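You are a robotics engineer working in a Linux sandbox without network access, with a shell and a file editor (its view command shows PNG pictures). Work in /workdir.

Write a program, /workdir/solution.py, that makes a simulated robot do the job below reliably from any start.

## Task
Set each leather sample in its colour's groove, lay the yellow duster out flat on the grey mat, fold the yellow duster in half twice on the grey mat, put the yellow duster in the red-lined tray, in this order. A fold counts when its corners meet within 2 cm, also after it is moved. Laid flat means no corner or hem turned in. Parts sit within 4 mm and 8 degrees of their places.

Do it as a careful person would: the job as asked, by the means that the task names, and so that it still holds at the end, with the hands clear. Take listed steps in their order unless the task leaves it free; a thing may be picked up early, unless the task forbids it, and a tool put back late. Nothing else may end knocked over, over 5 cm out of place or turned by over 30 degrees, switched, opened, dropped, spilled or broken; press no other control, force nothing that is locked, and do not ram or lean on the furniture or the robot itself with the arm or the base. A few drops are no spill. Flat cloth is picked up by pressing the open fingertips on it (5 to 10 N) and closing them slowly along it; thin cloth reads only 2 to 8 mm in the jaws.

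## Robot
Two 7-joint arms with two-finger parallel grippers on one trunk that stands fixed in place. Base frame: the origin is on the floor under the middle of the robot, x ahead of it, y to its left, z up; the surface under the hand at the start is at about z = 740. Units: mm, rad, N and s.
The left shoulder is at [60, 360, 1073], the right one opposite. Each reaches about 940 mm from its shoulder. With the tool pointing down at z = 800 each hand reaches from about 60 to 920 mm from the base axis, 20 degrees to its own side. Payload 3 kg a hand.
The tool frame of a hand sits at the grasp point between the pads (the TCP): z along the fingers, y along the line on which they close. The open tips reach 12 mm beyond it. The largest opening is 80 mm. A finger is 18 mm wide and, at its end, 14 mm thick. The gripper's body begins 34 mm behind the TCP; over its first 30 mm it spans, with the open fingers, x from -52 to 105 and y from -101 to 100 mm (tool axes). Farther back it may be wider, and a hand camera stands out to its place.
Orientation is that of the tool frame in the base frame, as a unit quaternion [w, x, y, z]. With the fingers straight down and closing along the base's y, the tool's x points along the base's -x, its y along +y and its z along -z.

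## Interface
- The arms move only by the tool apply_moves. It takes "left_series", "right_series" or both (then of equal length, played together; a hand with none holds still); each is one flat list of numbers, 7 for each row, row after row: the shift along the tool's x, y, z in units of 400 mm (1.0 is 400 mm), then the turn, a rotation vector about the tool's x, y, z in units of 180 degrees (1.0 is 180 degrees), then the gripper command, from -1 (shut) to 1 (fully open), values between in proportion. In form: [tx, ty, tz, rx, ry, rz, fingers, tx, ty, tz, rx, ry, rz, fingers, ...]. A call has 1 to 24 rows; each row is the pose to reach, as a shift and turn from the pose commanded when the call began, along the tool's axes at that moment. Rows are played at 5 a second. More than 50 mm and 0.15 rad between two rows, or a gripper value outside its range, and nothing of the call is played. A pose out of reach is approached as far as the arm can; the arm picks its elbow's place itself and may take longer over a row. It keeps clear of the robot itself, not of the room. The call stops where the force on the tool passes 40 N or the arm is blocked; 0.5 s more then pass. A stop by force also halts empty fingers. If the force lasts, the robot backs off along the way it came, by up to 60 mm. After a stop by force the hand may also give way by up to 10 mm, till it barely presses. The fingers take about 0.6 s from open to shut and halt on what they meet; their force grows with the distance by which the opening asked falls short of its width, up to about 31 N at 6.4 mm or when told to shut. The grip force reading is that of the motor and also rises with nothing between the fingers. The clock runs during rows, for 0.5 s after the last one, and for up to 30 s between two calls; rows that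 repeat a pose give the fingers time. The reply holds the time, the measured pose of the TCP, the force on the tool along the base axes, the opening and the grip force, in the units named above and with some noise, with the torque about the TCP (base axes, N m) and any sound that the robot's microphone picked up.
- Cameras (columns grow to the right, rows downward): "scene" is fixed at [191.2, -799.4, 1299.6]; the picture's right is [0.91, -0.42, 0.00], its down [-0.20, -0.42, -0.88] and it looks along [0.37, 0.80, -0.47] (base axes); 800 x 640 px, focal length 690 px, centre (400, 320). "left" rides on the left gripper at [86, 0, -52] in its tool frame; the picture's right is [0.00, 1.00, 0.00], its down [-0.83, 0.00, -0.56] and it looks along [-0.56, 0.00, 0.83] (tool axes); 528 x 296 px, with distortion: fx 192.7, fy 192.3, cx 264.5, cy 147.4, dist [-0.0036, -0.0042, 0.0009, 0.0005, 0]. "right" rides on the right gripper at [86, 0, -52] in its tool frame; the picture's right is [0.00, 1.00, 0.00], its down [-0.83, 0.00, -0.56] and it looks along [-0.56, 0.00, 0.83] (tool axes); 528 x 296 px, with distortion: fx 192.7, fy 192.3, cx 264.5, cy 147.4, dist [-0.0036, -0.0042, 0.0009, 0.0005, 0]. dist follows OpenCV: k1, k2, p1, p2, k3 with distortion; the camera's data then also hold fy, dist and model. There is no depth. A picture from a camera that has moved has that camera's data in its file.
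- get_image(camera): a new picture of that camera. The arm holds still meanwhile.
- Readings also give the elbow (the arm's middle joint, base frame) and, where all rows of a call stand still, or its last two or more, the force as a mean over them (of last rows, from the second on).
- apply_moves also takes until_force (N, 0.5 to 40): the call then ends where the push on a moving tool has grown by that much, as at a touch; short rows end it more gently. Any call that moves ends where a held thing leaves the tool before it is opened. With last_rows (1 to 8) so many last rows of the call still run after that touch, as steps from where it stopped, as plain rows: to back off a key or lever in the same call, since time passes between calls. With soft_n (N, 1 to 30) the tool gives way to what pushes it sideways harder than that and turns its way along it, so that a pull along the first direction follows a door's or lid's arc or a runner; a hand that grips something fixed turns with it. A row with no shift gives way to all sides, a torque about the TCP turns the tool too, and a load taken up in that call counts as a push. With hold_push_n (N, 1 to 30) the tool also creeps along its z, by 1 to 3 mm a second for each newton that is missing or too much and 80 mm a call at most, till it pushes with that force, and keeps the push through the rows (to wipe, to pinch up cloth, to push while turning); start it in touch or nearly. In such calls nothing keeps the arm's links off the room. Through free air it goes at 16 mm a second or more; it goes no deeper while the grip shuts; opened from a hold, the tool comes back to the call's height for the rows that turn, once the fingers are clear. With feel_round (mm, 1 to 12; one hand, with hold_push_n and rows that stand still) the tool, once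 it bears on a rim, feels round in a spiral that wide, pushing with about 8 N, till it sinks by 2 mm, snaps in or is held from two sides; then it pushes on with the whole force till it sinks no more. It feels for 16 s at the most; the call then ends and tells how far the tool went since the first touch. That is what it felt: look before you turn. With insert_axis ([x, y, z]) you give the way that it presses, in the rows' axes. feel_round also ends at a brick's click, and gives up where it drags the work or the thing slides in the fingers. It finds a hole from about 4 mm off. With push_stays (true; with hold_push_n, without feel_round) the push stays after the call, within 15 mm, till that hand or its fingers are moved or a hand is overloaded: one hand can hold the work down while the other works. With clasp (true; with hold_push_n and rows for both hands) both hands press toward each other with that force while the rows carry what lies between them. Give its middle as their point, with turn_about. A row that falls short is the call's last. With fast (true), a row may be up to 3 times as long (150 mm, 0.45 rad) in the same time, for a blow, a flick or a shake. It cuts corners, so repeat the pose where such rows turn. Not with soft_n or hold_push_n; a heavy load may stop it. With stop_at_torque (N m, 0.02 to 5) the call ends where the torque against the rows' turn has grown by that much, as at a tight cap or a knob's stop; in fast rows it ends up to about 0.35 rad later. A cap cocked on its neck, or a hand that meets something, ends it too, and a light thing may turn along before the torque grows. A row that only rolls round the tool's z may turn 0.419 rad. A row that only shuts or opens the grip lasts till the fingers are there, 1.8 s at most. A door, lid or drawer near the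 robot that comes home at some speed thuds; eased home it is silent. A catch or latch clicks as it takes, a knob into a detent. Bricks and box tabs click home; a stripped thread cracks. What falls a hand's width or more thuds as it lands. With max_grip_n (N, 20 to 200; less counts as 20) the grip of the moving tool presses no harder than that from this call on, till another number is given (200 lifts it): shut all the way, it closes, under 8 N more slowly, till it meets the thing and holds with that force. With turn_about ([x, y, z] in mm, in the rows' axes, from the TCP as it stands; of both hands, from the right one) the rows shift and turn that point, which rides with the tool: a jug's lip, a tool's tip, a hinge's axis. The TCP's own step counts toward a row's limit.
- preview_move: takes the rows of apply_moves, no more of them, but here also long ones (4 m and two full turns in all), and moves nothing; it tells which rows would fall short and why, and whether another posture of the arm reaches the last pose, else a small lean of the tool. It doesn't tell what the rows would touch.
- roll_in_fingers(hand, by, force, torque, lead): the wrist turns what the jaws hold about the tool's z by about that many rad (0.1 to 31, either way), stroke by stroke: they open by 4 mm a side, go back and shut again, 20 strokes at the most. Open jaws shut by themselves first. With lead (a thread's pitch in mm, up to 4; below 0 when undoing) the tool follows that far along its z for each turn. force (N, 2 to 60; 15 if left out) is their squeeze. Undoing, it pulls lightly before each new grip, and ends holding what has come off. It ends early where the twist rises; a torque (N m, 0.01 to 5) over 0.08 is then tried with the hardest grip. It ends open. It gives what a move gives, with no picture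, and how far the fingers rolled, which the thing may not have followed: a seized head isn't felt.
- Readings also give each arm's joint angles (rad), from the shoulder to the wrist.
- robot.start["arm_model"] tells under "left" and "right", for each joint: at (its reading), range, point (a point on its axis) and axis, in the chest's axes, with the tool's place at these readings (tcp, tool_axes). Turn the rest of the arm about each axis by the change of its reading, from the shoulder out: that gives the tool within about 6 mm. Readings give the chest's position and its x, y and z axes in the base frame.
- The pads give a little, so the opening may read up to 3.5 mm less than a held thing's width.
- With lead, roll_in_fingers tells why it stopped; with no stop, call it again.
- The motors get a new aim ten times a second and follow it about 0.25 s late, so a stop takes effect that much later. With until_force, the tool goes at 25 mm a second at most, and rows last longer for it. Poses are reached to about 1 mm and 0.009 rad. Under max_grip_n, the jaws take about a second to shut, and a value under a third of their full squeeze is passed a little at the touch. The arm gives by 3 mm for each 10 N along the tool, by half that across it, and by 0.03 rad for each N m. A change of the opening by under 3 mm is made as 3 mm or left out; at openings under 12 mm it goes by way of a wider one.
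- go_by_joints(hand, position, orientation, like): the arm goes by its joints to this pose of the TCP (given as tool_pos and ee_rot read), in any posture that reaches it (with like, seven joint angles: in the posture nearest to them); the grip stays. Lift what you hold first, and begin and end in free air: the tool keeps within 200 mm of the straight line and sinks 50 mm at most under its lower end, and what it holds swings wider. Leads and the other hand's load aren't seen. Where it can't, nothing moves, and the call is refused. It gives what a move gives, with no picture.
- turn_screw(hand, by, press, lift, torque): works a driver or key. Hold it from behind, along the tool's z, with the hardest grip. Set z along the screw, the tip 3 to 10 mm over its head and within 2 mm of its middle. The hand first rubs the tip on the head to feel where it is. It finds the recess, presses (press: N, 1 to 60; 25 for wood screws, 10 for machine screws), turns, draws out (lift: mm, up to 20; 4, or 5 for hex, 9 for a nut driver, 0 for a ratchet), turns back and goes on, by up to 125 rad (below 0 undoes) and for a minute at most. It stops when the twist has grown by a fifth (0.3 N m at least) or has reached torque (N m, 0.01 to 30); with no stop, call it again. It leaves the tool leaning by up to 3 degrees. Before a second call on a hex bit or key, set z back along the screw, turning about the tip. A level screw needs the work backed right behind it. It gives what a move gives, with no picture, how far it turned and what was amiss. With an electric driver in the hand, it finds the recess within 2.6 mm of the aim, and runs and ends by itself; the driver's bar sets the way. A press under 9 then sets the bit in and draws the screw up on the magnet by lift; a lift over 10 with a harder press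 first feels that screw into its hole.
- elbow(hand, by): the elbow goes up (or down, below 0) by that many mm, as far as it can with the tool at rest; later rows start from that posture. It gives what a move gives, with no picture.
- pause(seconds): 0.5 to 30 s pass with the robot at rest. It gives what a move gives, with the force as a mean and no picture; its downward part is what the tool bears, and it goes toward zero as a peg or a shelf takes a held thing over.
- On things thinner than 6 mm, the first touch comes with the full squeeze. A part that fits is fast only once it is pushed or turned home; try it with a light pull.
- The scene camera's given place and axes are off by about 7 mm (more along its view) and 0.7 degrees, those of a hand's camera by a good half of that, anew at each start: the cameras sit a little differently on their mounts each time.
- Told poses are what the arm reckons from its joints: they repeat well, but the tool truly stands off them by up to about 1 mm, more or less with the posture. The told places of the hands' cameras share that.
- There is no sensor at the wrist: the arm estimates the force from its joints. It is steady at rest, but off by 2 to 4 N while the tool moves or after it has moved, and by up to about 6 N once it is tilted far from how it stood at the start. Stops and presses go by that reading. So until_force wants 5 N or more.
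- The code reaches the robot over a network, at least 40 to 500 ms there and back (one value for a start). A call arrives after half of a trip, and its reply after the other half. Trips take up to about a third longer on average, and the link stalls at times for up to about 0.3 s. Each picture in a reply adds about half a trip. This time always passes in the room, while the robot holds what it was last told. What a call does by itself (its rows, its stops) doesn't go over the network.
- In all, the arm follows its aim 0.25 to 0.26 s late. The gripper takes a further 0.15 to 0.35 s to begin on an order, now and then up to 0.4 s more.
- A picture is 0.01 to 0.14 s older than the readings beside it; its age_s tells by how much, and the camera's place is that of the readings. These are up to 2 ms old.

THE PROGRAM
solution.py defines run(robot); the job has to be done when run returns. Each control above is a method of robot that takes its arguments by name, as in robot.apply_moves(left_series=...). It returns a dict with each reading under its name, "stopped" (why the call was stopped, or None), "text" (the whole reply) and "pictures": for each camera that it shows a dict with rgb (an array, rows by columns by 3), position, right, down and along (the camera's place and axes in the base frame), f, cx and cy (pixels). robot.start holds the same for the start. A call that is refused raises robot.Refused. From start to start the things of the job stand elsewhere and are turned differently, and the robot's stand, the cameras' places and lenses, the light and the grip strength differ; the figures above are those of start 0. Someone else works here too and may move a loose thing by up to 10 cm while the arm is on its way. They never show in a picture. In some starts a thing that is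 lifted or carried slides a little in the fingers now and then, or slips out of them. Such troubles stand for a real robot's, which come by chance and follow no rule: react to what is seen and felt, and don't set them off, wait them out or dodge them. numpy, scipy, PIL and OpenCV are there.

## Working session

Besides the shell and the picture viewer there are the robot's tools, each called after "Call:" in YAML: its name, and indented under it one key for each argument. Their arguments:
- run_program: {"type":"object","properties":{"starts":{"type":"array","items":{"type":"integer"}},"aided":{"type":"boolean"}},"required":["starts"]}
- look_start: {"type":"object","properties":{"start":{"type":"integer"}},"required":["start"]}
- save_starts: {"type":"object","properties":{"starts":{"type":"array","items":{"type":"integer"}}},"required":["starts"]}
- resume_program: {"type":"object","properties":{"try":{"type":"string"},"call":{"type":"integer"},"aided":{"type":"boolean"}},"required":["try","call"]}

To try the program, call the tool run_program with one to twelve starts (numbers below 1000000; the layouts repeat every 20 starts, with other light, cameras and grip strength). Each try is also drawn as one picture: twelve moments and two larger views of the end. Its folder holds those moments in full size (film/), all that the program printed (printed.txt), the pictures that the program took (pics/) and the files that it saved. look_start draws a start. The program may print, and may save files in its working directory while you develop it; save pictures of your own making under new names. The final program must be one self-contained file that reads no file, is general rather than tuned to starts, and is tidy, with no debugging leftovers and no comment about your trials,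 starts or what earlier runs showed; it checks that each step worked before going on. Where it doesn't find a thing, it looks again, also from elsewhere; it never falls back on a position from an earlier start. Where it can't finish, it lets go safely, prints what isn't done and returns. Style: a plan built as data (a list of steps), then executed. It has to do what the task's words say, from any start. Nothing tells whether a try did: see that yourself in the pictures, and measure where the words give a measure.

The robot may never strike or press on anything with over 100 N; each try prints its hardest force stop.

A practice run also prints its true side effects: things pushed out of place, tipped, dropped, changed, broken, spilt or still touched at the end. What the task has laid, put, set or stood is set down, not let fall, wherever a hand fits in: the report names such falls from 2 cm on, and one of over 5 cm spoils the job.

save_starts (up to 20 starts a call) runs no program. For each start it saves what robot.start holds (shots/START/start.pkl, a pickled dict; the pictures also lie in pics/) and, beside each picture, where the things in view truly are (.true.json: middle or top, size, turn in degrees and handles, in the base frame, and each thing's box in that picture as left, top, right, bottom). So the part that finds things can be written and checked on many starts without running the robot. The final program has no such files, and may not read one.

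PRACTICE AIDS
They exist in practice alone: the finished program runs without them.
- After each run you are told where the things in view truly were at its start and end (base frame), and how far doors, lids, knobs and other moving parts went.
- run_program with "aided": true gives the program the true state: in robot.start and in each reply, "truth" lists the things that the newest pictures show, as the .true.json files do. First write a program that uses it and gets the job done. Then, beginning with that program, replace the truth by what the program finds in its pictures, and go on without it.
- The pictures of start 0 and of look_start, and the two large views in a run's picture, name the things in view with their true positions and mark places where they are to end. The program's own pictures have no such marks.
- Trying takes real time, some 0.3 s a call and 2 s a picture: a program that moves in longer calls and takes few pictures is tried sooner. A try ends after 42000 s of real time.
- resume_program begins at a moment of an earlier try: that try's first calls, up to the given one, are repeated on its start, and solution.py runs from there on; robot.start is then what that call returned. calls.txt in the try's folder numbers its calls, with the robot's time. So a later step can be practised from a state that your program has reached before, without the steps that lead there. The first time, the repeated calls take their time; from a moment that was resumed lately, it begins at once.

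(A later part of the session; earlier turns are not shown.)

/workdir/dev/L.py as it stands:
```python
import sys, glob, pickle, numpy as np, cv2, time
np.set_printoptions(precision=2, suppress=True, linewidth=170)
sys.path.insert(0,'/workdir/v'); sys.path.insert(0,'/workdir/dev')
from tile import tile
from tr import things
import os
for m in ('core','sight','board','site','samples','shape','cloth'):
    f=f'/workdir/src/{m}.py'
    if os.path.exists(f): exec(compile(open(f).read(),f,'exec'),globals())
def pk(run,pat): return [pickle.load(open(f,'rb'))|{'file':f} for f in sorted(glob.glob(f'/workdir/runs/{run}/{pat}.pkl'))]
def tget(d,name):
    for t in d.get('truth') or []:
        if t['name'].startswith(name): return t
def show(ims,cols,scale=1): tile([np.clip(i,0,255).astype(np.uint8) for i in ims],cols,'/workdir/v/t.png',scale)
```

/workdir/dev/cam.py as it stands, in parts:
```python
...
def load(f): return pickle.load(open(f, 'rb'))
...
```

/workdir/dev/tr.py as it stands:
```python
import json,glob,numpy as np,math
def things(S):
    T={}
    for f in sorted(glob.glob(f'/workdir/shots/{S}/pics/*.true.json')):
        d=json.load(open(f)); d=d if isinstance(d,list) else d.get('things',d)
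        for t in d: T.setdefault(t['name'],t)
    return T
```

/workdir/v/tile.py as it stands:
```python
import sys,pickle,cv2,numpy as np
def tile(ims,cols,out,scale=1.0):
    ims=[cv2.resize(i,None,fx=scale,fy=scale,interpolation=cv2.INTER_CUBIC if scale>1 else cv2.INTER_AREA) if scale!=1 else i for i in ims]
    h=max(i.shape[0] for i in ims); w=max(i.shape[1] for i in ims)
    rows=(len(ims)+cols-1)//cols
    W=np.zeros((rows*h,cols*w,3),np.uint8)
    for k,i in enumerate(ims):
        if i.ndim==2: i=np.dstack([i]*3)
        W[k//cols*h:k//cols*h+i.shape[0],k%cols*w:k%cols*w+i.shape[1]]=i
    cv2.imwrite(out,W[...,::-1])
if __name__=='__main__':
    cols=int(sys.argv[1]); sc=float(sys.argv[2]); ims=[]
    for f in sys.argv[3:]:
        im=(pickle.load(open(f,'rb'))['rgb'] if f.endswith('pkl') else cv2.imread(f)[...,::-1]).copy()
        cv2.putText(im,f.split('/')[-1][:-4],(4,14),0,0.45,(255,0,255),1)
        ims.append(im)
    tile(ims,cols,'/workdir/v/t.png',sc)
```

Call:
run_program:
  starts: [6,17,8,4]
  aided: true

```text
start 6: the program crashed; ended at 434 s after 208 calls; force stops 0; side effects: none; picture: runs/034_start6/film.png
truly, at the start (base frame, mm): grooved sample board middle [345.0, -317.0, 748.0], turned -80.0 degrees; tan leather sample middle [697.0, -302.0, 745.0], turned 176.0 degrees; black leather sample middle [543.0, -418.0, 745.0], turned -80.0 degrees; red leather sample middle [642.0, -485.0, 745.0], turned -106.0 degrees; teal leather sample middle [505.0, -327.0, 745.0], turned -99.0 degrees; brown studded leather sample middle [439.0, -485.0, 745.0], turned -79.0 degrees; silver glitter leather sample middle [499.0, -376.0, 745.0], turned -85.0 degrees; pink glitter leather sample middle [604.0, -336.0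, 745.0], turned -35.0 degrees; yellow duster middle [638.0, 241.0, 757.0], its own corners [[724.0, 275.0, 741.0], [723.0, 190.0, 741.0], [563.0, 280.0, 741.0], [645.0, 333.0, 741.0]], 22% lying open; grey mat top [467.0, -90.0, 742.0], turned 90.0 degrees; cloth tray top [387.0, 206.0, 744.0], turned -91.0 degrees; red-lined tray middle [387.0, 206.0, 752.0], turned -91.0 degrees; sample leaflet middle [816.0, -305.0, 873.0], turned -90.0 degrees
truly, at the end (base frame, mm): grooved sample board middle [345.0, -317.0, 748.0], turned -80.0 degrees; tan leather sample middle [332.0, -244.0, 756.0], turned -80.0 degrees; black leather sample middle [337.0, -268.0, 755.0], turned -80.0 degrees; red leather sample middle [341.0, -292.0, 755.0], turned -80.0 degrees; teal leather sample middle [345.0, -317.0, 755.0], turned -80.0 degrees; brown studded leather sample middle [349.0, -342.0, 754.0], turned -80.0 degrees; silver glitter leather sample middle [353.0, -367.0, 754.0], turned -79.0 degrees; pink glitter leather sample middle [358.0, -390.0, 753.0], turned -81.0 degrees; yellow duster middle [638.0, 241.0, 757.0], its own corners [[724.0, 275.0, 741.0], [723.0, 190.0, 741.0], [563.0, 280.0, 741.0], [645.0, 333.0, 741.0]], 22% lying open; grey mat top [467.0, -90.0, 742.0], turned 90.0 degrees; cloth tray top [387.0, 206.0, 744.0], turned -91.0 degrees; red-lined tray middle [387.0, 206.0, 752.0], turned -91.0 degrees; folded teal t-shirt middle [426.0, -648.0, 750.0], turned -91.0 degrees; folded teal t-shirt middle [423.0, -652.0, 771.0], turned -89.0 degrees
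 line 1200, in run
    try: so.set_next()
         ~~~~~~~~~~~^^
  File "solution.py", line 1025, in set_next
    self.check_board()
    ~~~~~~~~~~~~~~~~^^
  File "solution.py", line 825, in check_board
    view = self.find_board()
  File "solution.py", line 814, in find_board
    view = self.board and self.view_board(self.board)
                          ~~~~~~~~~~~~~~~^^^^^^^^^^^^
  File "solution.py", line 800, in view_board
    view = self.look_from(vantage(at(board.pose, board.top), 210, wrap(board.pose[2] + 90, 180)))
  File "solution.py", line 786, in look_from
    self.site.travel(self.HAND, pose, self.CARRY)
    ~~~~~~~~~~~~~~~~^^^^^^^^^^^^^^^^^^^^^^^^^^^^^
  File "solution.py", line 754, in travel
    self.arms.go(side, To(raised), To(self.clear_of_leaflet(raised)),
    ~~~~~~~~~~~~^^^^^^^^^^^^^^^^^^^^^^^^^^^^^^^^^^^^^^^^^^^^^^^^^^^^^
                 pose._replace(pos=self.clear_of_leaflet(over)), To(over), pose)
                 ^^^^^^^^^^^^^^^^^^^^^^^^^^^^^^^^^^^^^^^^^^^^^^^^^^^^^^^^^^^^^^^
  File "solution.py", line 230, in go
    return self.move({side: way}, **options)
           ~~~~~~~~~^^^^^^^^^^^^^^^^^^^^^^^^
  File "solution.py", line 1162, in move
    return _move(self, ways, *a, **k)
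  File "solution.py", line 226, in move
    raise Hitch(stopped)
<run_path>.Hitch: stopped in row 2 (right hand): the arm was blocked (arm near the robot's body); the commanded pose is now the measured one

During handling of the above exception, another exception occurred:

Traceback (most recent call last):
  File "solution.py", line 1202, in run
    print('HITCH', e); so.let_go()
                       ~~~~~~~~~^^
  File "solution.py", line 1012, in let_go
    arms.go(hand, To(at(here, max(here[2], site.table + self.CARRY)), grip=self.OPENING))
    ~~~~~~~^^^^^^^^^^^^^^^^^^^^^^^^^^^^^^^^^^^^^^^^^^^^^^^^^^^^^^^^^^^^^^^^^^^^^^^^^^^^^^
  File "solution.py", line 230, in go
    return self.move({side: way}, **options)
           ~~~~~~~~~^^^^^^^^^^^^^^^^^^^^^^^^
  File "solution.py", line 1162, in move
    return _move(self, ways, *a, **k)
  File "solution.py", line 226, in move
    raise Hitch(stopped)
<run_path>.Hitch: stopped in row 1 (right hand): the arm was blocked (arm near the robot's body); the commanded pose is now the measured one

start 17: the program ran to its end; ended at 402 s after 193 calls; force stops 0; side effects: none; picture: runs/034_start17/film.png
truly, at the start (base frame, mm): grooved sample board middle [455.0, -207.0, 748.0], turned 109.0 degrees; tan leather sample middle [721.0, -305.0, 745.0], turned -86.0 degrees; black leather sample middle [648.0, -363.0, 745.0], turned 3.0 degrees; red leather sample middle [727.0, -351.0, 745.0], turned -96.0 degrees; teal leather sample middle [716.0, -422.0, 745.0], turned -35.0 degrees; brown studded leather sample middle [557.0, -373.0, 745.0], turned -47.0 degrees; silver glitter leather sample middle [623.0, -258.0, 745.0], turned -69.0 degrees; pink glitter leather sample middle [785.0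, -119.0, 745.0], turned 3.0 degrees; yellow duster middle [738.0, 325.0, 758.0], its own corners [[808.0, 362.0, 741.0], [824.0, 292.0, 745.0], [664.0, 362.0, 741.0], [753.0, 414.0, 741.0]], 22% lying open; grey mat top [567.0, 10.0, 742.0], turned 90.0 degrees; cloth tray top [481.0, 327.0, 744.0], turned -85.0 degrees; red-lined tray middle [481.0, 327.0, 752.0], turned -85.0 degrees; folded teal t-shirt middle [523.0, -552.0, 771.0], turned -89.0 degrees; folded teal t-shirt middle [526.0, -548.0, 750.0], turned -91.0 degrees
truly, at the end (base frame, mm): grooved sample board middle [455.0, -207.0, 748.0], turned 110.0 degrees; tan leather sample middle [481.0, -278.0, 754.0], turned 110.0 degrees; black leather sample middle [471.0, -254.0, 754.0], turned 109.0 degrees; red leather sample middle [465.0, -231.0, 756.0], turned 112.0 degrees; teal leather sample middle [456.0, -207.0, 755.0], turned 109.0 degrees; brown studded leather sample middle [447.0, -184.0, 755.0], turned 109.0 degrees; silver glitter leather sample middle [439.0, -160.0, 755.0], turned 110.0 degrees; pink glitter leather sample middle [759.0, -120.0, 749.0], turned -90.0 degrees; yellow duster middle [738.0, 325.0, 758.0], its own corners [[808.0, 362.0, 741.0], [824.0, 292.0, 745.0], [664.0, 362.0, 741.0], [753.0, 414.0, 741.0]], 22% lying open; grey mat top [567.0, 10.0, 742.0], turned 90.0 degrees; cloth tray top [481.0, 327.0, 744.0], turned -85.0 degrees; sample leaflet middle [925.0, -190.0, 873.0], turned -89.0 degrees; red-lined tray middle [481.0, 327.0, 752.0], turned -85.0 degrees
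left [ 1.1  0.4 -0.9  0.3  0.1 -0.1] 754.3 right [ 2.2 -5.6  4.6 -0.1 -0.1 -0.3] 753.8 mat err [-0.09 -0.24] 739.75
check [] stray 0.01
seen 7 2 [ 830.72 -191.08    1.  ]
sil t 84 hold [-0.9 -1.2 89.5] 15.8 0.94 aim 1.07 [ 0.3 -0.3  0.1] 141 152 short 0.2 w 6.1 check [5] stray 0.01
bro t 116 hold [  0.6  -0.6 -90.3] 16.1 0.96 aim 1.11 [-0.6  0.2 -0. ] 136 139 short -0.4 w 5.6 check [4, 5] stray 0.01
bla t 148 hold [-0.5  0.2 89.7] 16.6 0.96 aim 1.10 [ 0.1 -0.6 -0. ] 106 117 short 0.4 w 5.9 check [1, 4, 5] stray 0.02
tan t 180 hold [-1.1 -1.  89.4] 15.2 0.98 aim 0.88 [ 0.5 -0.2 -0. ] 74 77 short -0.3 w 5.6 check [0, 1, 4, 5] stray 0.02
red t 208 hold [-2.3 -1.1 88.8] 15.8 0.97 aim 1.12 [ 0.9 -0.1  0.2] 64 68 short 1.6 w 5.6 check [0, 1, 2, 4, 5] stray 0.01
tea t 233 hold [  0.7  -1.1 -90.4] 16.8 0.91 aim 1.06 [-0.7  0.4 -0.2] 45 46 short 0.2 w 5.9 check [0, 1, 2, 3, 4, 5] stray 0.03
rake [-34.47  72.03] [45.11  0.79] [-28.95  -0.9    5.68]
HITCH a sample is not where it was seen
seen 1 2 [ 830.72 -191.08    1.  ]
HITCH a sample is not where it was seen
seen 1 2 [ 830.72 -191.08    1.  ]
HITCH a sample is not where it was seen
seen 1 2 [ 830.72 -191.08    1.  ]
HITCH a sample is not where it was seen
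seen 1 2 [ 830.72 -191.08    1.  ]
HITCH a sample is not where it was seen
seen 1 2 [ 830.72 -191.08    1.  ]
HITCH a sample is not where it was seen
seen 1 2 [ 830.72 -191.08    1.  ]
HITCH a sample is not where it was seen
seen 1 2 [ 830.72 -191.08    1.  ]
HITCH a sample is not where it was seen
tan [-1.2 -0.1] 0.0 1 3.0 | bla [-0.2  1.1] -1.0 1 3.0 | red [-1.6 -1.3] 2.0 20 10.0 | tea [-0.9 -0.9] -1.0 1 4.0 | bro [-1.3 -0.3] -1.0 1 4.0 | sil [-1. -1.] 0.0 1 5.0 | pin [ -89.9 -316.8] 160.0 90 0.0 | 
401.8 310.1334149837494

start 8: the program ran to its end; ended at 250 s after 156 calls; force stops 0; side effects: none; picture: runs/034_start8/film.png
truly, at the start (base frame, mm): grooved sample board middle [512.0, -200.0, 748.0], turned 109.0 degrees; tan leather sample middle [776.0, -293.0, 745.0], turned -94.0 degrees; black leather sample middle [656.0, -348.0, 745.0], turned -92.0 degrees; red leather sample middle [795.0, -345.0, 745.0], turned -91.0 degrees; teal leather sample middle [474.0, -371.0, 745.0], turned -101.0 degrees; brown studded leather sample middle [714.0, -391.0, 745.0], turned 93.0 degrees; silver glitter leather sample middle [668.0, -302.0, 745.0], turned -100.0 degrees; pink glitter leather sample middle [775.0, -244.0, 745.0], turned 105.0 degrees; yellow duster middle [827.0, 297.0, 759.0], its own corners [[906.0, 349.0, 741.0], [915.0, 251.0, 748.0], [754.0, 309.0, 743.0], [841.0, 380.0, 741.0]], 26% lying open; grey mat top [617.0, 10.0, 742.0], turned 90.0 degrees; cloth tray top [532.0, 339.0, 744.0], turned -91.0 degrees; pink tin middle [557.0, -755.0, 755.0], turned -90.0 degrees; red-lined tray middle [532.0, 339.0, 752.0], turned -91.0 degrees; folded teal t-shirt middle [573.0, -552.0, 771.0], turned -89.0 degrees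; folded teal t-shirt middle [576.0, -548.0, 750.0], turned -91.0 degrees
truly, at the end (base frame, mm): grooved sample board middle [512.0, -200.0, 748.0], turned 110.0 degrees; tan leather sample middle [537.0, -271.0, 754.0], turned 109.0 degrees; black leather sample middle [529.0, -248.0, 754.0], turned 110.0 degrees; red leather sample middle [520.0, -224.0, 754.0], turned 108.0 degrees; teal leather sample middle [512.0, -200.0, 755.0], turned 110.0 degrees; brown studded leather sample middle [503.0, -177.0, 755.0], turned 109.0 degrees; silver glitter leather sample middle [495.0, -153.0, 755.0], turned 109.0 degrees; pink glitter leather sample middle [486.0, -130.0, 756.0], turned 109.0 degrees; yellow duster middle [827.0, 297.0, 759.0], its own corners [[906.0, 349.0, 741.0], [915.0, 251.0, 748.0], [754.0, 309.0, 743.0], [841.0, 380.0, 741.0]], 26% lying open; grey mat top [617.0, 10.0, 742.0], turned 90.0 degrees; cloth tray top [532.0, 339.0, 744.0], turned -91.0 degrees; red-lined tray middle [532.0, 339.0, 752.0], turned -91.0 degrees; folded teal t-shirt middle [573.0, -552.0, 771.0], turned -89.0 degrees; folded teal t-shirt middle [576.0, -548.0, 750.0], turned -91.0 degrees; sample leaflet middle [961.0, -277.0, 873.0], turned -88.0 degrees
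left [ -3.9  -3.2 -10.7   0.3  -0.1  -0.4] 754.1 right [1.2 0.5 5.9 0.1 0.4 0.5] 754.7 mat err [-0.04  1.54] 740.1000000000001
check [] stray 0.03
seen 7 2 [ 863.2  -193.44    1.  ]
tea t 72 hold [-0.7  1.3 89.7] 16.9 0.95 aim 1.40 [-0.1  0.1 -0. ] 195 206 short 0.1 w 5.6 check [3] stray 0.02
sil t 98 hold [-0.5  2.  89.7] 16.2 0.91 aim 1.35 [ 0.1 -0.1 -0. ] 164 173 short -0.3 w 5.6 check [3, 5] stray 0.01
bla t 124 hold [-0.1  1.4 90. ] 16.3 0.97 aim 1.12 [-0.4 -0.  -0. ] 125 132 short 0.5 w 5.6 check [1, 3, 5] stray 0.03
pin t 146 hold [ 0.1  1.3 90.1] 16.0 0.98 aim 1.16 [ 0.8  0.1 -0. ] 89 93 short 0.2 w 5.6 check [1, 3, 5, 6] stray 0.01
tan t 167 hold [-0.8  1.  89.6] 15.6 0.97 aim 1.00 [-0.1 -0.1 -0.1] 83 83 short 0.3 w 5.6 check [0, 1, 3, 5, 6] stray 0.03
bro t 189 hold [ 0.5  1.4 90.2] 16.9 0.96 aim 1.40 [-0.1  0.  -0.1] 58 58 short 0.4 w 5.6 check [0, 1, 3, 4, 5, 6] stray 0.03
rake [ -16.12 -148.47] [30.37  0.53] [-30.73  -0.49  -0.77]
red t 230 hold [-0.4  0.9 89.8] 16.1 0.96 aim 1.26 [-0.2 -0.1 -0.1] 28 29 short -0.4 w 5.6 check [0, 1, 2, 3, 4, 5, 6] stray 0.05
tan [-0.9  0.9] -1.0 1 2.0 | bla [-1.5  0.4] 0.0 1 2.0 | red [-0.9  0.8] -2.0 1 3.0 | tea [-0.6  0. ] 0.0 1 3.0 | bro [-0.9  0.7] -1.0 1 3.0 | sil [-0.6 -0. ] -1.0 1 4.0 | pin [-0.9  0.6] -1.0 1 4.0 | 
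249.6 190.60750246047974

start 4: the program ran to its end; ended at 266 s after 144 calls; force stops 0; side effects: none; picture: runs/034_start4/film.png
truly, at the start (base frame, mm): grooved sample board middle [403.0, -454.0, 746.0], turned -87.0 degrees; tan leather sample middle [704.0, -443.0, 745.0], turned -90.0 degrees; black leather sample middle [551.0, -465.0, 745.0], turned -84.0 degrees; red leather sample middle [651.0, -532.0, 745.0], turned -103.0 degrees; teal leather sample middle [554.0, -370.0, 745.0], turned 71.0 degrees; brown studded leather sample middle [546.0, -520.0, 745.0], turned -117.0 degrees; silver glitter leather sample middle [545.0, -428.0, 745.0], turned -90.0 degrees; pink glitter leather sample middle [699.0, -375.0, 745.0], turned -87.0 degrees; yellow duster middle [703.0, 198.0, 756.0], its own corners [[764.0, 268.0, 741.0], [796.0, 193.0, 741.0], [627.0, 170.0, 741.0], [678.0, 280.0, 741.0]], 26% lying open; grey mat top [517.0, -140.0, 742.0], turned 90.0 degrees; cloth tray top [435.0, 183.0, 744.0], turned -90.0 degrees; red-lined tray middle [435.0, 183.0, 752.0], turned -90.0 degrees; folded teal t-shirt middle [473.0, -702.0, 771.0], turned -89.0 degrees; folded teal t-shirt middle [476.0, -698.0, 750.0], turned -91.0 degrees
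truly, at the end (base frame, mm): grooved sample board middle [403.0, -453.0, 746.0], turned -87.0 degrees; tan leather sample middle [399.0, -378.0, 753.0], turned -87.0 degrees; black leather sample middle [399.0, -403.0, 753.0], turned -86.0 degrees; red leather sample middle [401.0, -428.0, 753.0], turned -87.0 degrees; teal leather sample middle [404.0, -453.0, 753.0], turned -88.0 degrees; brown studded leather sample middle [404.0, -478.0, 753.0], turned -86.0 degrees; silver glitter leather sample middle [406.0, -502.0, 753.0], turned -86.0 degrees; pink glitter leather sample middle [407.0, -528.0, 753.0], turned -86.0 degrees; yellow duster middle [703.0, 198.0, 756.0], its own corners [[764.0, 268.0, 741.0], [796.0, 193.0, 741.0], [627.0, 170.0, 741.0], [678.0, 280.0, 741.0]], 26% lying open; grey mat top [517.0, -140.0, 742.0], turned 90.0 degrees; cloth tray top [435.0, 183.0, 744.0], turned -90.0 degrees; folded teal t-shirt middle [473.0, -702.0, 771.0], turned -89.0 degrees; folded teal t-shirt middle [476.0, -698.0, 750.0], turned -91.0 degrees; red-lined tray middle [435.0, 183.0, 752.0], turned -90.0 degrees; blue-lined tray middle [682.0, -705.0, 750.0], turned -90.0 degrees; sample leaflet middle [870.0, -458.0, 873.0], turned -90.0 degrees
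left [ 4.   2.2 -4.2  0.2  0.5  0.4] 754.4 right [-0.  -1.5  7.7 -0.1  0.2 -0.2] 754.4 mat err [0.29 1.16] 740.1
check [] stray 0.03
seen 7 2 [ 774.17 -460.31    0.  ]
sil t 70 hold [ -0.4  -0.4 -89.8] 16.3 0.94 aim 1.13 [ 0.   0.5 -0. ] 171 176 short 0.2 w 6.2 check [5] stray 0.12
bla t 100 hold [ -0.2  -0.1 -89.9] 16.4 0.97 aim 1.14 [0.  0.3 0.2] 147 159 short 0.5 w 6.2 check [1, 5] stray 0.05
bro t 124 hold [ -0.4  -0.5 -89.8] 15.8 0.96 aim 1.16 [-0.1  0.1  0.1] 125 131 short -0.6 w 6.2 check [1, 4, 5] stray 0.02
tea t 151 hold [ -0.9  -0.2 -89.6] 16.5 0.96 aim 1.23 [-0.4  0.3  0.1] 107 108 short -0.2 w 6.2 check [1, 3, 4, 5] stray 0.02
red t 184 hold [  0.   0. -90.] 16.3 0.94 aim 1.16 [ 0.2 -0.1  0.1] 77 81 short 0.3 w 6.2 check [1, 2, 3, 4, 5] stray 0.02
tan t 214 hold [ -1.3  -0.  -89.3] 16.2 0.96 aim 0.93 [-0.3  0.3 -0. ] 35 37 short 0.1 w 6.2 check [0, 1, 2, 3, 4, 5] stray 0.03
pin t 239 hold [ -0.8  -0.3 -89.6] 16.1 0.98 aim 0.88 [-0.   0.2  0.1] 25 25 short -0.4 w 6.2 check [0, 1, 2, 3, 4, 5, 6] stray 0.11
tan [-0.7 -0.1] 0.0 0 5.0 | bla [-0.7 -1.4] 1.0 0 5.0 | red [-0.7 -0.7] 0.0 0 5.0 | tea [-0.5  1.1] -1.0 0 5.0 | bro [-0.6 -0.4] 1.0 0 5.0 | sil [-1.5  0.4] 1.0 0 5.0 | pin [-0.5 -0. ] 1.0 0 5.0 | 
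265.9 204.731139421463
```

```bash
cd /workdir/runs/034_start6; cat printed.txt | head -30; tail -12 calls.txt | cut -c1-260; ls *.pkl | tail -5; cd ../034_start17; ls *.pkl | sed -n 30,50p
```

```text
left [-5.1  4.7  2.4 -0.6 -0.  -0.3] 754.4 right [-4.7  2.1  2.5  0.1 -0.3 -0.4] 754.0 mat err [-0.24 -0.53] 739.9000000000001
check [] stray 0.02
seen 7 2 [ 720.17 -306.97    0.  ]
tea t 75 hold [ -1.6  -0.6 -89.2] 17.0 0.96 aim 1.42 [-0.2  0.1  0. ] 216 221 short -0.4 w 6.2 check [3] stray 0.02
sil t 106 hold [  0.1  -0.7 -90. ] 16.8 0.94 aim 1.17 [0.  0.2 0. ] 163 171 short -0.3 w 6.4 check [3, 5] stray 0.01
bro t 132 hold [ -0.  -1. -90.] 16.9 0.96 aim 1.27 [0.5 0.7 0.1] 150 155 short 0.4 w 6.4 check [3, 4, 5] stray 0.01
bla t 162 hold [ -1.1  -1.  -89.4] 16.1 0.96 aim 1.34 [-0.   0.2  0.1] 115 124 short 0.4 w 6.4 check [1, 3, 4, 5] stray 0.01
pin t 192 hold [ -0.2  -0.9 -89.9] 16.7 0.97 aim 1.01 [0.1 0.2 0. ] 64 65 short -0.1 w 6.4 check [1, 3, 4, 5, 6] stray 0.01
red t 224 hold [ -1.2  -1.2 -89.4] 16.3 0.97 aim 1.40 [0.  0.1 0.1] 63 64 short 0.1 w 6.4 check [1, 2, 3, 4, 5, 6] stray 0.01
rake [-10.3 -36.1] [75.  0.] [-75.22  -0.63  -0.07]
rake [-11.75  11.02] [59.35  0.  ] [-59.27   0.45  -1.07]
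HITCH a sample is not where it was seen
seen 1 4 [ 720.17 -306.97    0.  ]
HITCH a sample is not where it was seen
seen 1 4 [ 720.17 -306.97    0.  ]
HITCH a sample is not where it was seen
seen 1 3 [ 720.17 -306.97    0.  ]
HITCH a sample is not where it was seen
seen 2 7 [ 720.17 -306.97    0.  ]
tan t 398 hold [-1.7 -0.3 89.1] 16.2 0.85 aim 1.63 [-0.2  1.  -0.3] 25 26 short 0.2 w 6.2 STOP 433.2 ['go:230', 'travel:754', 'look_from:786', 'view_board:800'] stopped in row 2 (right hand): the arm was blocked (arm near the robot's body); the commanded pose is now the 
HITCH stopped in row 2 (right hand): the arm was blocked (arm near the robot's body); the commanded pose is now the measured one
STOP 434.3 ['go:230', 'let_go:1012', 'run:1202', '<module>:75'] stopped in row 1 (right hand): the arm was blocked (arm near the robot's body); the commanded pose is now the 
Traceback (most recent call last):
  File "solution.py", line 1200, in run
    try: so.set_next()
         ~~~~~~~~~~~^^
  File "solution.py", line 1025, in set_next
    self.check_board()
    ~~~~~~~~~~~~~~~~^^
  File "solution.py", line 825, in check_board
197 411.9 s apply_moves
198 413.3 s apply_moves
199 413.6 s get_image
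200 417.0 s apply_moves
201 419.8 s apply_moves
202 420.3 s get_image
203 421.8 s apply_moves
204 425.6 s apply_moves
205 428.9 s apply_moves
206 431.5 s apply_moves
207 433.2 s apply_moves
208 434.3 s apply_moves
062_r_find_samples.pkl
063_r_find_samples.pkl
064_r_close_look.pkl
065_r_pick.pkl
066_r_aim.pkl
029_r_aim.pkl
030_r_view_board.pkl
031_r_close_look.pkl
032_r_pick.pkl
033_r_aim.pkl
034_r_view_board.pkl
035_r_close_look.pkl
036_r_pick.pkl
037_r_aim.pkl
038_r_view_board.pkl
039_r_close_look.pkl
040_r_close_look.pkl
041_r_find_samples.pkl
042_r_find_samples.pkl
043_r_close_look.pkl
044_r_find_samples.pkl
045_r_find_samples.pkl
046_r_close_look.pkl
047_r_find_samples.pkl
048_r_find_samples.pkl
049_r_close_look.pkl
```

View /workdir/runs/034_start6/film.png

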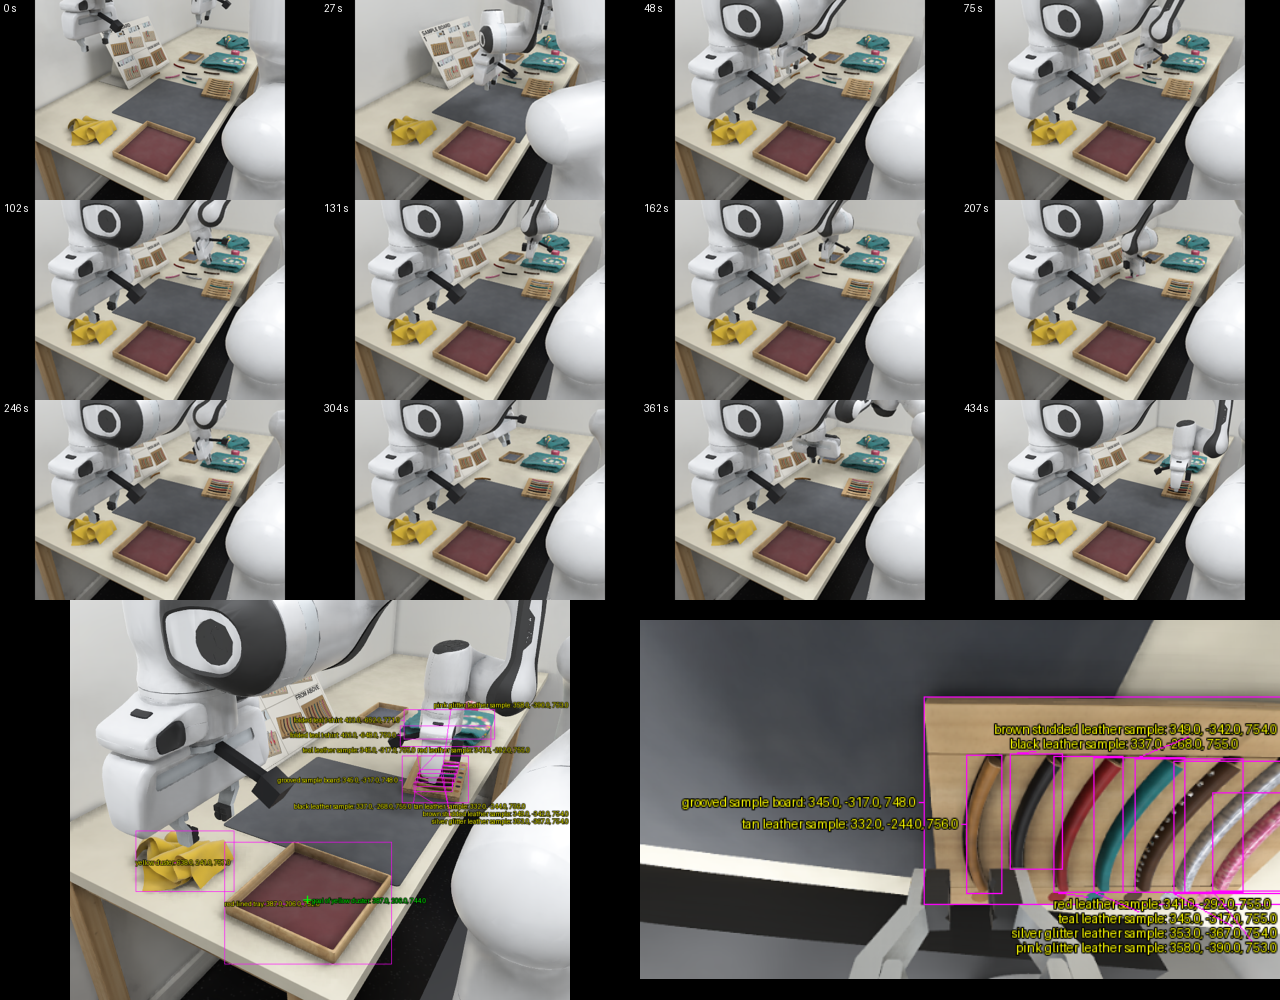

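```bash
cd /workdir/src; cat board.py
```

```text
# ---------------------------------------------------------------- seeing: board, samples and leaflet

# A sample and its groove are arcs. In their own frame the apex is the origin and the ends curve toward +x.
ARC_RADIUS = 110.0
SAMPLE_HALF_LENGTH, SAMPLE_HALF_WIDTH, SAMPLE_HEIGHT = 43.0, 3.0, 10.0
GROOVE_HALF_SPAN, GROOVE_HALF_WIDTH, GROOVE_DEPTH = 44.5, 3.9, 5.0
GROOVE_APEXES = -78.5 + 25.0 * np.arange(7)
DOT_FROM_APEX = vec(7.5, -53.5)
BOARD_HALF_SIZE = vec(98, 64)
BOARD_HEIGHT = 13.0
LEAFLET_HALF_WIDTH, LEAFLET_SLOPE = 210.0, 0.73
TABLE_TONE, GROOVE_TONE = vec(-0.3, 0.06, 0.18), vec(-1.1, 0.05, 0.09)


def arc_points(along):
    angle = np.asarray(along, float) / ARC_RADIUS
    return ARC_RADIUS * np.stack([1 - np.cos(angle), np.sin(angle)], -1)


def arc_distance(points, half_width=SAMPLE_HALF_WIDTH):
    """Signed distance from a sample's footprint, positive outside."""
    x, y = ARC_RADIUS - points[..., 0], points[..., 1]
    return np.maximum(np.abs(np.hypot(x, y) - ARC_RADIUS) - half_width,
                      np.abs(np.arctan2(y, x)) * ARC_RADIUS - SAMPLE_HALF_LENGTH)


class Board(namedtuple("Board", "pose top slope")):
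    """The board's pose, and the height and slopes (along its own axes) of its top."""

    def points(self, own):
        own = np.asarray(own, float)
        return np.concatenate([placed(own, self.pose), (self.top + own @ self.slope)[..., None]], -1)

    def groove(self, number):
        """The pose of a groove's apex, and the height of the board's top there."""
        x, y, z = self.points(vec(GROOVE_APEXES[number], 0))
        return vec(x, y, self.pose[2]), z

    def patch_tones(self, view, patch, height=0.0):
        """The mean colour at these points, given from a groove's apex, for each groove."""
        pixels = view.project(self.points([patch + (x, 0) for x in GROOVE_APEXES]) + (0, 0, height))
        return tones(view.colours(pixels).mean(1)) - (view.white(), 0, 0)

    def dot_tones(self, view):
        return self.patch_tones(view, DOT_FROM_APEX + [(x, y) for x in (-2.5, 0, 2.5) for y in (-2.5, 0, 2.5)])

    def groove_tones(self, view):
        """The colour of what lies in each groove, at both ends and in the middle."""
        return np.stack([self.patch_tones(view, arc_points(np.arange(-8, 9) + along), 3) for along in (-30, 0, 30)], 1)


def spot_board(view, table, near=None):
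    """The rough pose of the board, by its grooves in the wood, or None; near is kept unless it fits clearly worse."""
    top = table + BOARD_HEIGHT
    plan = Plan(view, view.eye, 800, top, 2.5) if near is None else Plan(view, near, 520, top, 2.0)
    light, red, yellow = np.moveaxis(tones(plan.rgb), -1, 0)
    wood = (light > view.white() - 0.65) & (red > 0.12) & (red < 0.36) & (yellow > 0.32) & (yellow < 0.72)

    def shape(points):
        outside = square_distance(points, BOARD_HALF_SIZE)
        groove = np.min([arc_distance(points - (x, 0), GROOVE_HALF_WIDTH) for x in GROOVE_APEXES], axis=0)
        return (share((outside < 0) & (groove > 1)) - 1.2 * share(groove < -0.5)
                - 0.5 * share((outside > 8) & (outside < 24)))

    yaws = range(0, 360, 3) if near is None else near[2] + np.arange(-45, 46, 3)
    response, yaws = plan.match(plan.seen * (2.0 * wood - 1), shape, 150, yaws)
    pose, score = plan.peak(response, yaws)
    spot_board.info = score  #DBG
    if near is not None and plan.sample(response, [near])[0] > score - 0.3:
        pose = near
    return Board(pose, top, np.zeros(2)) if score > (1.6 if near is None else 0.7) else None


def groove_outline(number):
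    """Points along a groove's rim, in the board's frame, and the normals toward the wood."""
    along = np.linspace(-40, 40, 21)
    radial = np.stack([-np.cos(along / ARC_RADIUS), np.sin(along / ARC_RADIUS)], -1)
    ends = [(ARC_RADIUS - math.sqrt(ARC_RADIUS ** 2 - GROOVE_HALF_SPAN ** 2) + x, y * GROOVE_HALF_SPAN)
            for y in (1, -1) for x in (-1.5, 0, 1.5)]
    points = np.r_[arc_points(along) + GROOVE_HALF_WIDTH * radial, arc_points(along) - GROOVE_HALF_WIDTH * radial, ends]
    return points + (GROOVE_APEXES[number], 0), np.r_[radial, -radial, [(0, 1)] * 3, [(0, -1)] * 3]


def fit_board(view, board, grooves, doubt):
    """Refines the board's pose on the rims of these empty grooves, or returns None if they are not there.

    doubt is how far (mm) the given pose may be off.
    """
    points, normals = (np.concatenate(part) for part in zip(*map(groove_outline, grooves)))
    known = np.r_[board.pose, board.top, board.slope]
    spread = doubt * vec(1, 1, 0.4, 0.3, 0.003, 0.003)
    guess = known.copy()

    def posed(guess):
        return Board(guess[:3], guess[3], guess[4:])

    def misfit(guess, index, pixels, noise):
        rim = posed(guess).points(points[index])
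        beyond = ((local(view.on_level(pixels, rim[:, 2:]), guess[:3]) - points[index]) * normals[index]).sum(1)
        return np.r_[softened(beyond / noise), (guess - known) / spread]

    for reach, noise in ((4, 1.0), (2, 0.4), (1, 0.25)):
        rim = posed(guess).points(points)
        index, pixels = dark_edges(view, rim, placed(normals, vec(0, 0, guess[2])), reach, groove_to_wood)
        if len(index) < 12:
            return None
        fit = optimize.least_squares(misfit, guess, x_scale=spread, args=(index, pixels, noise))
        guess = fit.x
    agreeing = np.sum(np.abs(fit.fun[:len(index)]) < 1.2)
    fit_board.info = (agreeing, view.shows(view.project(rim)).sum())  #DBG
    return posed(guess) if agreeing >= max(12, 0.45 * view.shows(view.project(rim)).sum()) else None


def groove_to_wood(dark, light):
    return (light[:, 0] - dark[:, 0] > 0.3) & (light[:, 2] > 0.25)


Sample = namedtuple("Sample", "pose tone quality")


def oddness(tone, ground, shadow=0.45):
    """How far colours differ from the ground's, other than by a shadow that deep."""
    change = tone - ground
    light = np.maximum(change[..., 0] - 0.1, 0) + np.maximum(-change[..., 0] - shadow, 0)
    return np.sqrt((0.5 * light) ** 2 + change[..., 1] ** 2 + change[..., 2] ** 2)


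def sample_shape(points):
    distance = arc_distance(points)
    return share(distance < -1) - share((distance > 6) & (distance < 12))


def spot_stray(view, board):
    """The pose of a sample that lies on the board's wood, or None."""
    plan = Plan(view, board.pose, 300, board.top + 3, 1.0)
    own = local(plan.xy, board.pose)
    groove = np.min([arc_distance(own - (x, 0), GROOVE_HALF_WIDTH) for x in GROOVE_APEXES], axis=0)
    wood = plan.seen & (square_distance(own, (BOARD_HALF_SIZE[0] - 3, GROOVE_HALF_SPAN)) < 0) & (groove > 2.5)
    if not wood.any():
        return None
    tone = tones(plan.rgb)
    odd = wood * np.clip((oddness(tone, np.median(tone[wood], axis=0)) - 0.08) / 0.1, 0, 1)
    pose, score = plan.peak(*plan.match(odd, sample_shape, 60, range(0, 360, 4)))
    spot_stray.info = score  #DBG
    return pose if score > 0.2 else None


def spot_samples(view, mat, table, middle, size):
    """All that looks like a sample standing on the table or the mat, in a square of that size."""
    plan = Plan(view, middle, size, table + SAMPLE_HEIGHT / 2, 1.5)
    ground = tones(cv2.medianBlur(np.clip(plan.rgb, 0, 255).astype(np.uint8), 25))
    odd = np.clip((oddness(tones(cv2.GaussianBlur(plan.rgb, (0, 0), 0.7)), ground) - 0.03) / 0.09, 0, 1)
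    plain = plan.seen & (np.abs(ground[..., 1] - 0.03) < 0.11) & (np.abs(ground[..., 2] - 0.1) < 0.21)
    plain &= ground[..., 0] > view.white() - 1.5

    response, yaws = plan.match(odd * plain, sample_shape, 60, range(0, 360, 6))
    found = []
    for _ in range(14):
        pose, score = plan.peak(response, yaws)
        if score < 0.35:
            break
        response[arc_distance(local(plan.xy, pose)) < 14] = 0
        flipped = np.r_[placed(vec(6, 0), pose), pose[2] + 180]
        fits = [fit for fit in (fit_sample(view, start, mat, table) for start in (pose, flipped)) if fit]
        if fits:
            found.append(max(fits, key=lambda fit: fit.quality))
    return found


def ground_under(pose, mat, table):
    """The level of a standing sample's underside at its apex."""
    return table + MAT_THICKNESS * np.mean(on_mat(placed(arc_points([-40, 0, 0, 40]), pose), mat) < 0)


def fit_sample(view, pose, mat, table):
    """Fits a sample that stands on the table or the mat, starting from the pose; None if none is wholly in view."""
    foot = ground_under(pose, mat, table)
    spine = placed(arc_points([-SAMPLE_HALF_LENGTH, 0, SAMPLE_HALF_LENGTH]), pose)
    if not view.shows(view.project(np.c_[spine, np.full(3, foot + SAMPLE_HEIGHT / 2)])).all():
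        return None
    return fit_outline(view, mat, table, foot, lambda change: pose + change, 3)


def fit_outline(view, mat, table, foot, posed, count):
    """Fits an upright sample whose underside is at the level foot and whose pose is posed(count numbers near zero)."""
    middle, change = foot + SAMPLE_HEIGHT / 2, np.zeros(count)
    pose = posed(change)
    grain = np.clip(length(at(pose, foot) - view.eye) / view.focal[0], 0.5, 1.5)
    plan = Plan(view, pose, 130, middle, grain)
    near = plan.seen & (arc_distance(local(plan.xy, pose)) < 14)

    def hits(z):
        return view.eye[:2] + (plan.xy[near] - view.eye[:2]) * (view.eye[2] - z) / (view.eye[2] - middle)

    edge = on_mat(hits(table + MAT_THICKNESS), mat)
    near[near] = np.abs(edge) > 3
    dark, tone = edge[np.abs(edge) > 3] < 0, tones(plan.rgb)[near]
    slices = [(hits(middle + SAMPLE_HEIGHT / 2 * h), SAMPLE_HALF_WIDTH * math.sqrt(1 - h * h))
              for h in (-0.85, -0.45, 0, 0.45, 0.85)]

    def outside(pose):
        return np.min([arc_distance(local(points, pose), half_width) for points, half_width in slices], axis=0)

    def misfit(change, cover):
        return 0.5 - 0.5 * np.tanh(outside(posed(change)) / grain) - cover

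    for _ in range(3):
        distance = outside(pose)
        core = distance < -1.2
        if core.sum() < 20:
            return None
        own, cover = np.median(tone[core], axis=0), np.zeros(len(tone))
        for part in (dark, ~dark):
            if np.sum(part & (distance > 5)) > 10:
                ground = np.median(tone[part & (distance > 5)], axis=0)
                shadow = 0.45 if own[0] < ground[0] - 0.3 else 1.2
                cover[part] = oddness(tone[part], ground, shadow) / np.clip(oddness(own, ground), 0.11, 0.4)
        fit = optimize.least_squares(misfit, change, args=(np.clip((cover - 0.3) / 0.5, 0, 1),), max_nfev=15)
        change, pose = fit.x, posed(fit.x)
    distance = outside(pose)
    quality = 1 - np.sum(fit.fun[distance < 6] ** 2) / max(np.sum(distance < 0), 1)
    return Sample(pose, own - (view.white(), 0, 0), quality) if quality > 0.3 else None


def tone_gap(one, other):
    return np.linalg.norm((one - other) * (0.5, 1, 1), axis=-1)


def faded_gap(tone, true):
    """As tone_gap, for a thin thing seen from afar, whose colour is mixed with the table's."""
    return min(tone_gap(tone, TABLE_TONE + part * (true - TABLE_TONE)) for part in (0.65, 0.8, 0.95, 1.1))


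def spot_leaflet(view, mat, table):
    """The pose of the middle of the leaflet's foot, beyond the mat's middle, with +x into the leaflet; or None."""
    plan = Plan(view, view.eye, 800, table, 2.0)
    light, red, yellow = np.moveaxis(tones(plan.rgb), -1, 0)
    pale = plan.seen & (light > view.white() - 0.7) & (red < 0.12) & (yellow > 0.08) & (yellow < 0.27)
    pale &= local(plan.xy, mat)[..., 0] > 100
    paper = light - 4 * yellow
    step = (np.roll(paper, -2, 0) - np.roll(paper, 2, 0)) * (np.roll(pale, -2, 0) & np.roll(pale, 2, 0))

    def shape(points):
        return share(square_distance(points, vec(2, LEAFLET_HALF_WIDTH)) < 0)

    pose, score = plan.peak(*plan.match(np.clip(step, -0.4, 0.4), shape, LEAFLET_HALF_WIDTH, np.arange(-30, 30, 0.5)))
    spot_leaflet.info = score  #DBG
    return pose if score > 0.27 else None
```

```bash
cd /workdir/dev; cat > t26.py <<'E'
from L import *
for d in pk('034_start6','06[3-6]*')+pk('034_start6','00[0-9]*')[5:6]: print(d['file'][-22:], d['reading']['right_tool_pos'], d['reading']['right_joint angles'], d['reading']['right_elbow'])
S=pickle.load(open('/workdir/shots/6/start.pkl','rb')); print([ (j['range']) for j in S['arm_model']['right']['joints']] if 'joints' in S['arm_model']['right'] else S['arm_model']['right'])
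ims=[]
for d in pk('034_start17','03[1-4]*')+pk('034_start17','039*')+pk('034_start17','040*')+pk('034_start6','04[1-3]*')[:3]: ims.append(d['rgb']); print(d['file'][-22:])
show(ims,3)
E
python3 t26.py; ls ../runs/034_start6/*.pkl | sed -n 40,48p
```

```text
063_r_find_samples.pkl [556.7, 30.6, 1000.4] [2.861, -1.232, -1.618, 1.415, -0.862, 1.745, 1.155] [371.0, -363.8, 1174.1]
6/064_r_close_look.pkl [644.4, -278.5, 825.2] [2.11, -1.374, -1.768, 1.955, -1.452, 1.314, 0.356] [289.8, -587.0, 1119.1]
_start6/065_r_pick.pkl [638.2, -281.4, 801.9] [2.108, -1.381, -1.81, 1.972, -1.492, 1.281, 0.367] [289.9, -588.8, 1113.0]
4_start6/066_r_aim.pkl [359.8, -253.5, 801.7] [1.646, -1.248, -1.785, 2.813, -1.665, 1.197, -1.763] [163.0, -658.0, 1157.1]
005_l_get_bearings.pkl [399.6, -450.4, 1000.0] [-0.096, -0.525, -0.171, 2.779, -0.11, 0.885, -0.176] [-29.1, -365.0, 1386.8]
{'at': [0.09006, -0.48119, 0.07941, 2.56267, 0.04206, 1.05959, 0.13771], 'range': [[-2.86234, 2.86234], [-1.72788, 1.72788], [-2.86234, 2.86234], [0.10472, 3.03687], [-2.86234, 2.86234], [-0.57596, 3.12414], [-3.64774, 2.07694]], 'point': [[60.0, -360.0, 0.0], [60.0, -360.0, 0.0], [-85.7, -373.2, 280.1], [-13.6, -360.1, 318.2], [357.4, -304.3, 202.1], [357.4, -304.3, 202.1], [444.5, -292.1, 95.0]], 'axis': [[0.0, 0.0, 1.0], [-0.0899, 0.9959, 0.0], [-0.4609, -0.0416, 0.8865], [-0.1597, 0.9865, -0.0367], [0.8635, 0.1215, -0.4896], [-0.1394, 0.9902, 0.0], [-0.0004, -0.0001, -1.0]], 'slides': [False, False, False, False, False, False, False], 'tcp': [444.5, -292.1, -5.0], 'tool_axes': [[-1.0, -0.0021, 0.0004], [-0.0021, 1.0, -0.0001], [-0.0004, -0.0001, -1.0]]}
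7/031_r_close_look.pkl
start17/032_r_pick.pkl
_start17/033_r_aim.pkl
7/034_r_view_board.pkl
7/039_r_close_look.pkl
7/040_r_close_look.pkl
6/041_r_close_look.pkl
6/042_r_close_look.pkl
043_r_find_samples.pkl
../runs/034_start6/039_r_close_look.pkl
../runs/034_start6/040_r_close_look.pkl
../runs/034_start6/041_r_close_look.pkl
../runs/034_start6/042_r_close_look.pkl
../runs/034_start6/043_r_find_samples.pkl
../runs/034_start6/044_r_find_samples.pkl
../runs/034_start6/045_r_find_samples.pkl
../runs/034_start6/046_r_find_samples.pkl
../runs/034_start6/047_r_close_look.pkl
```

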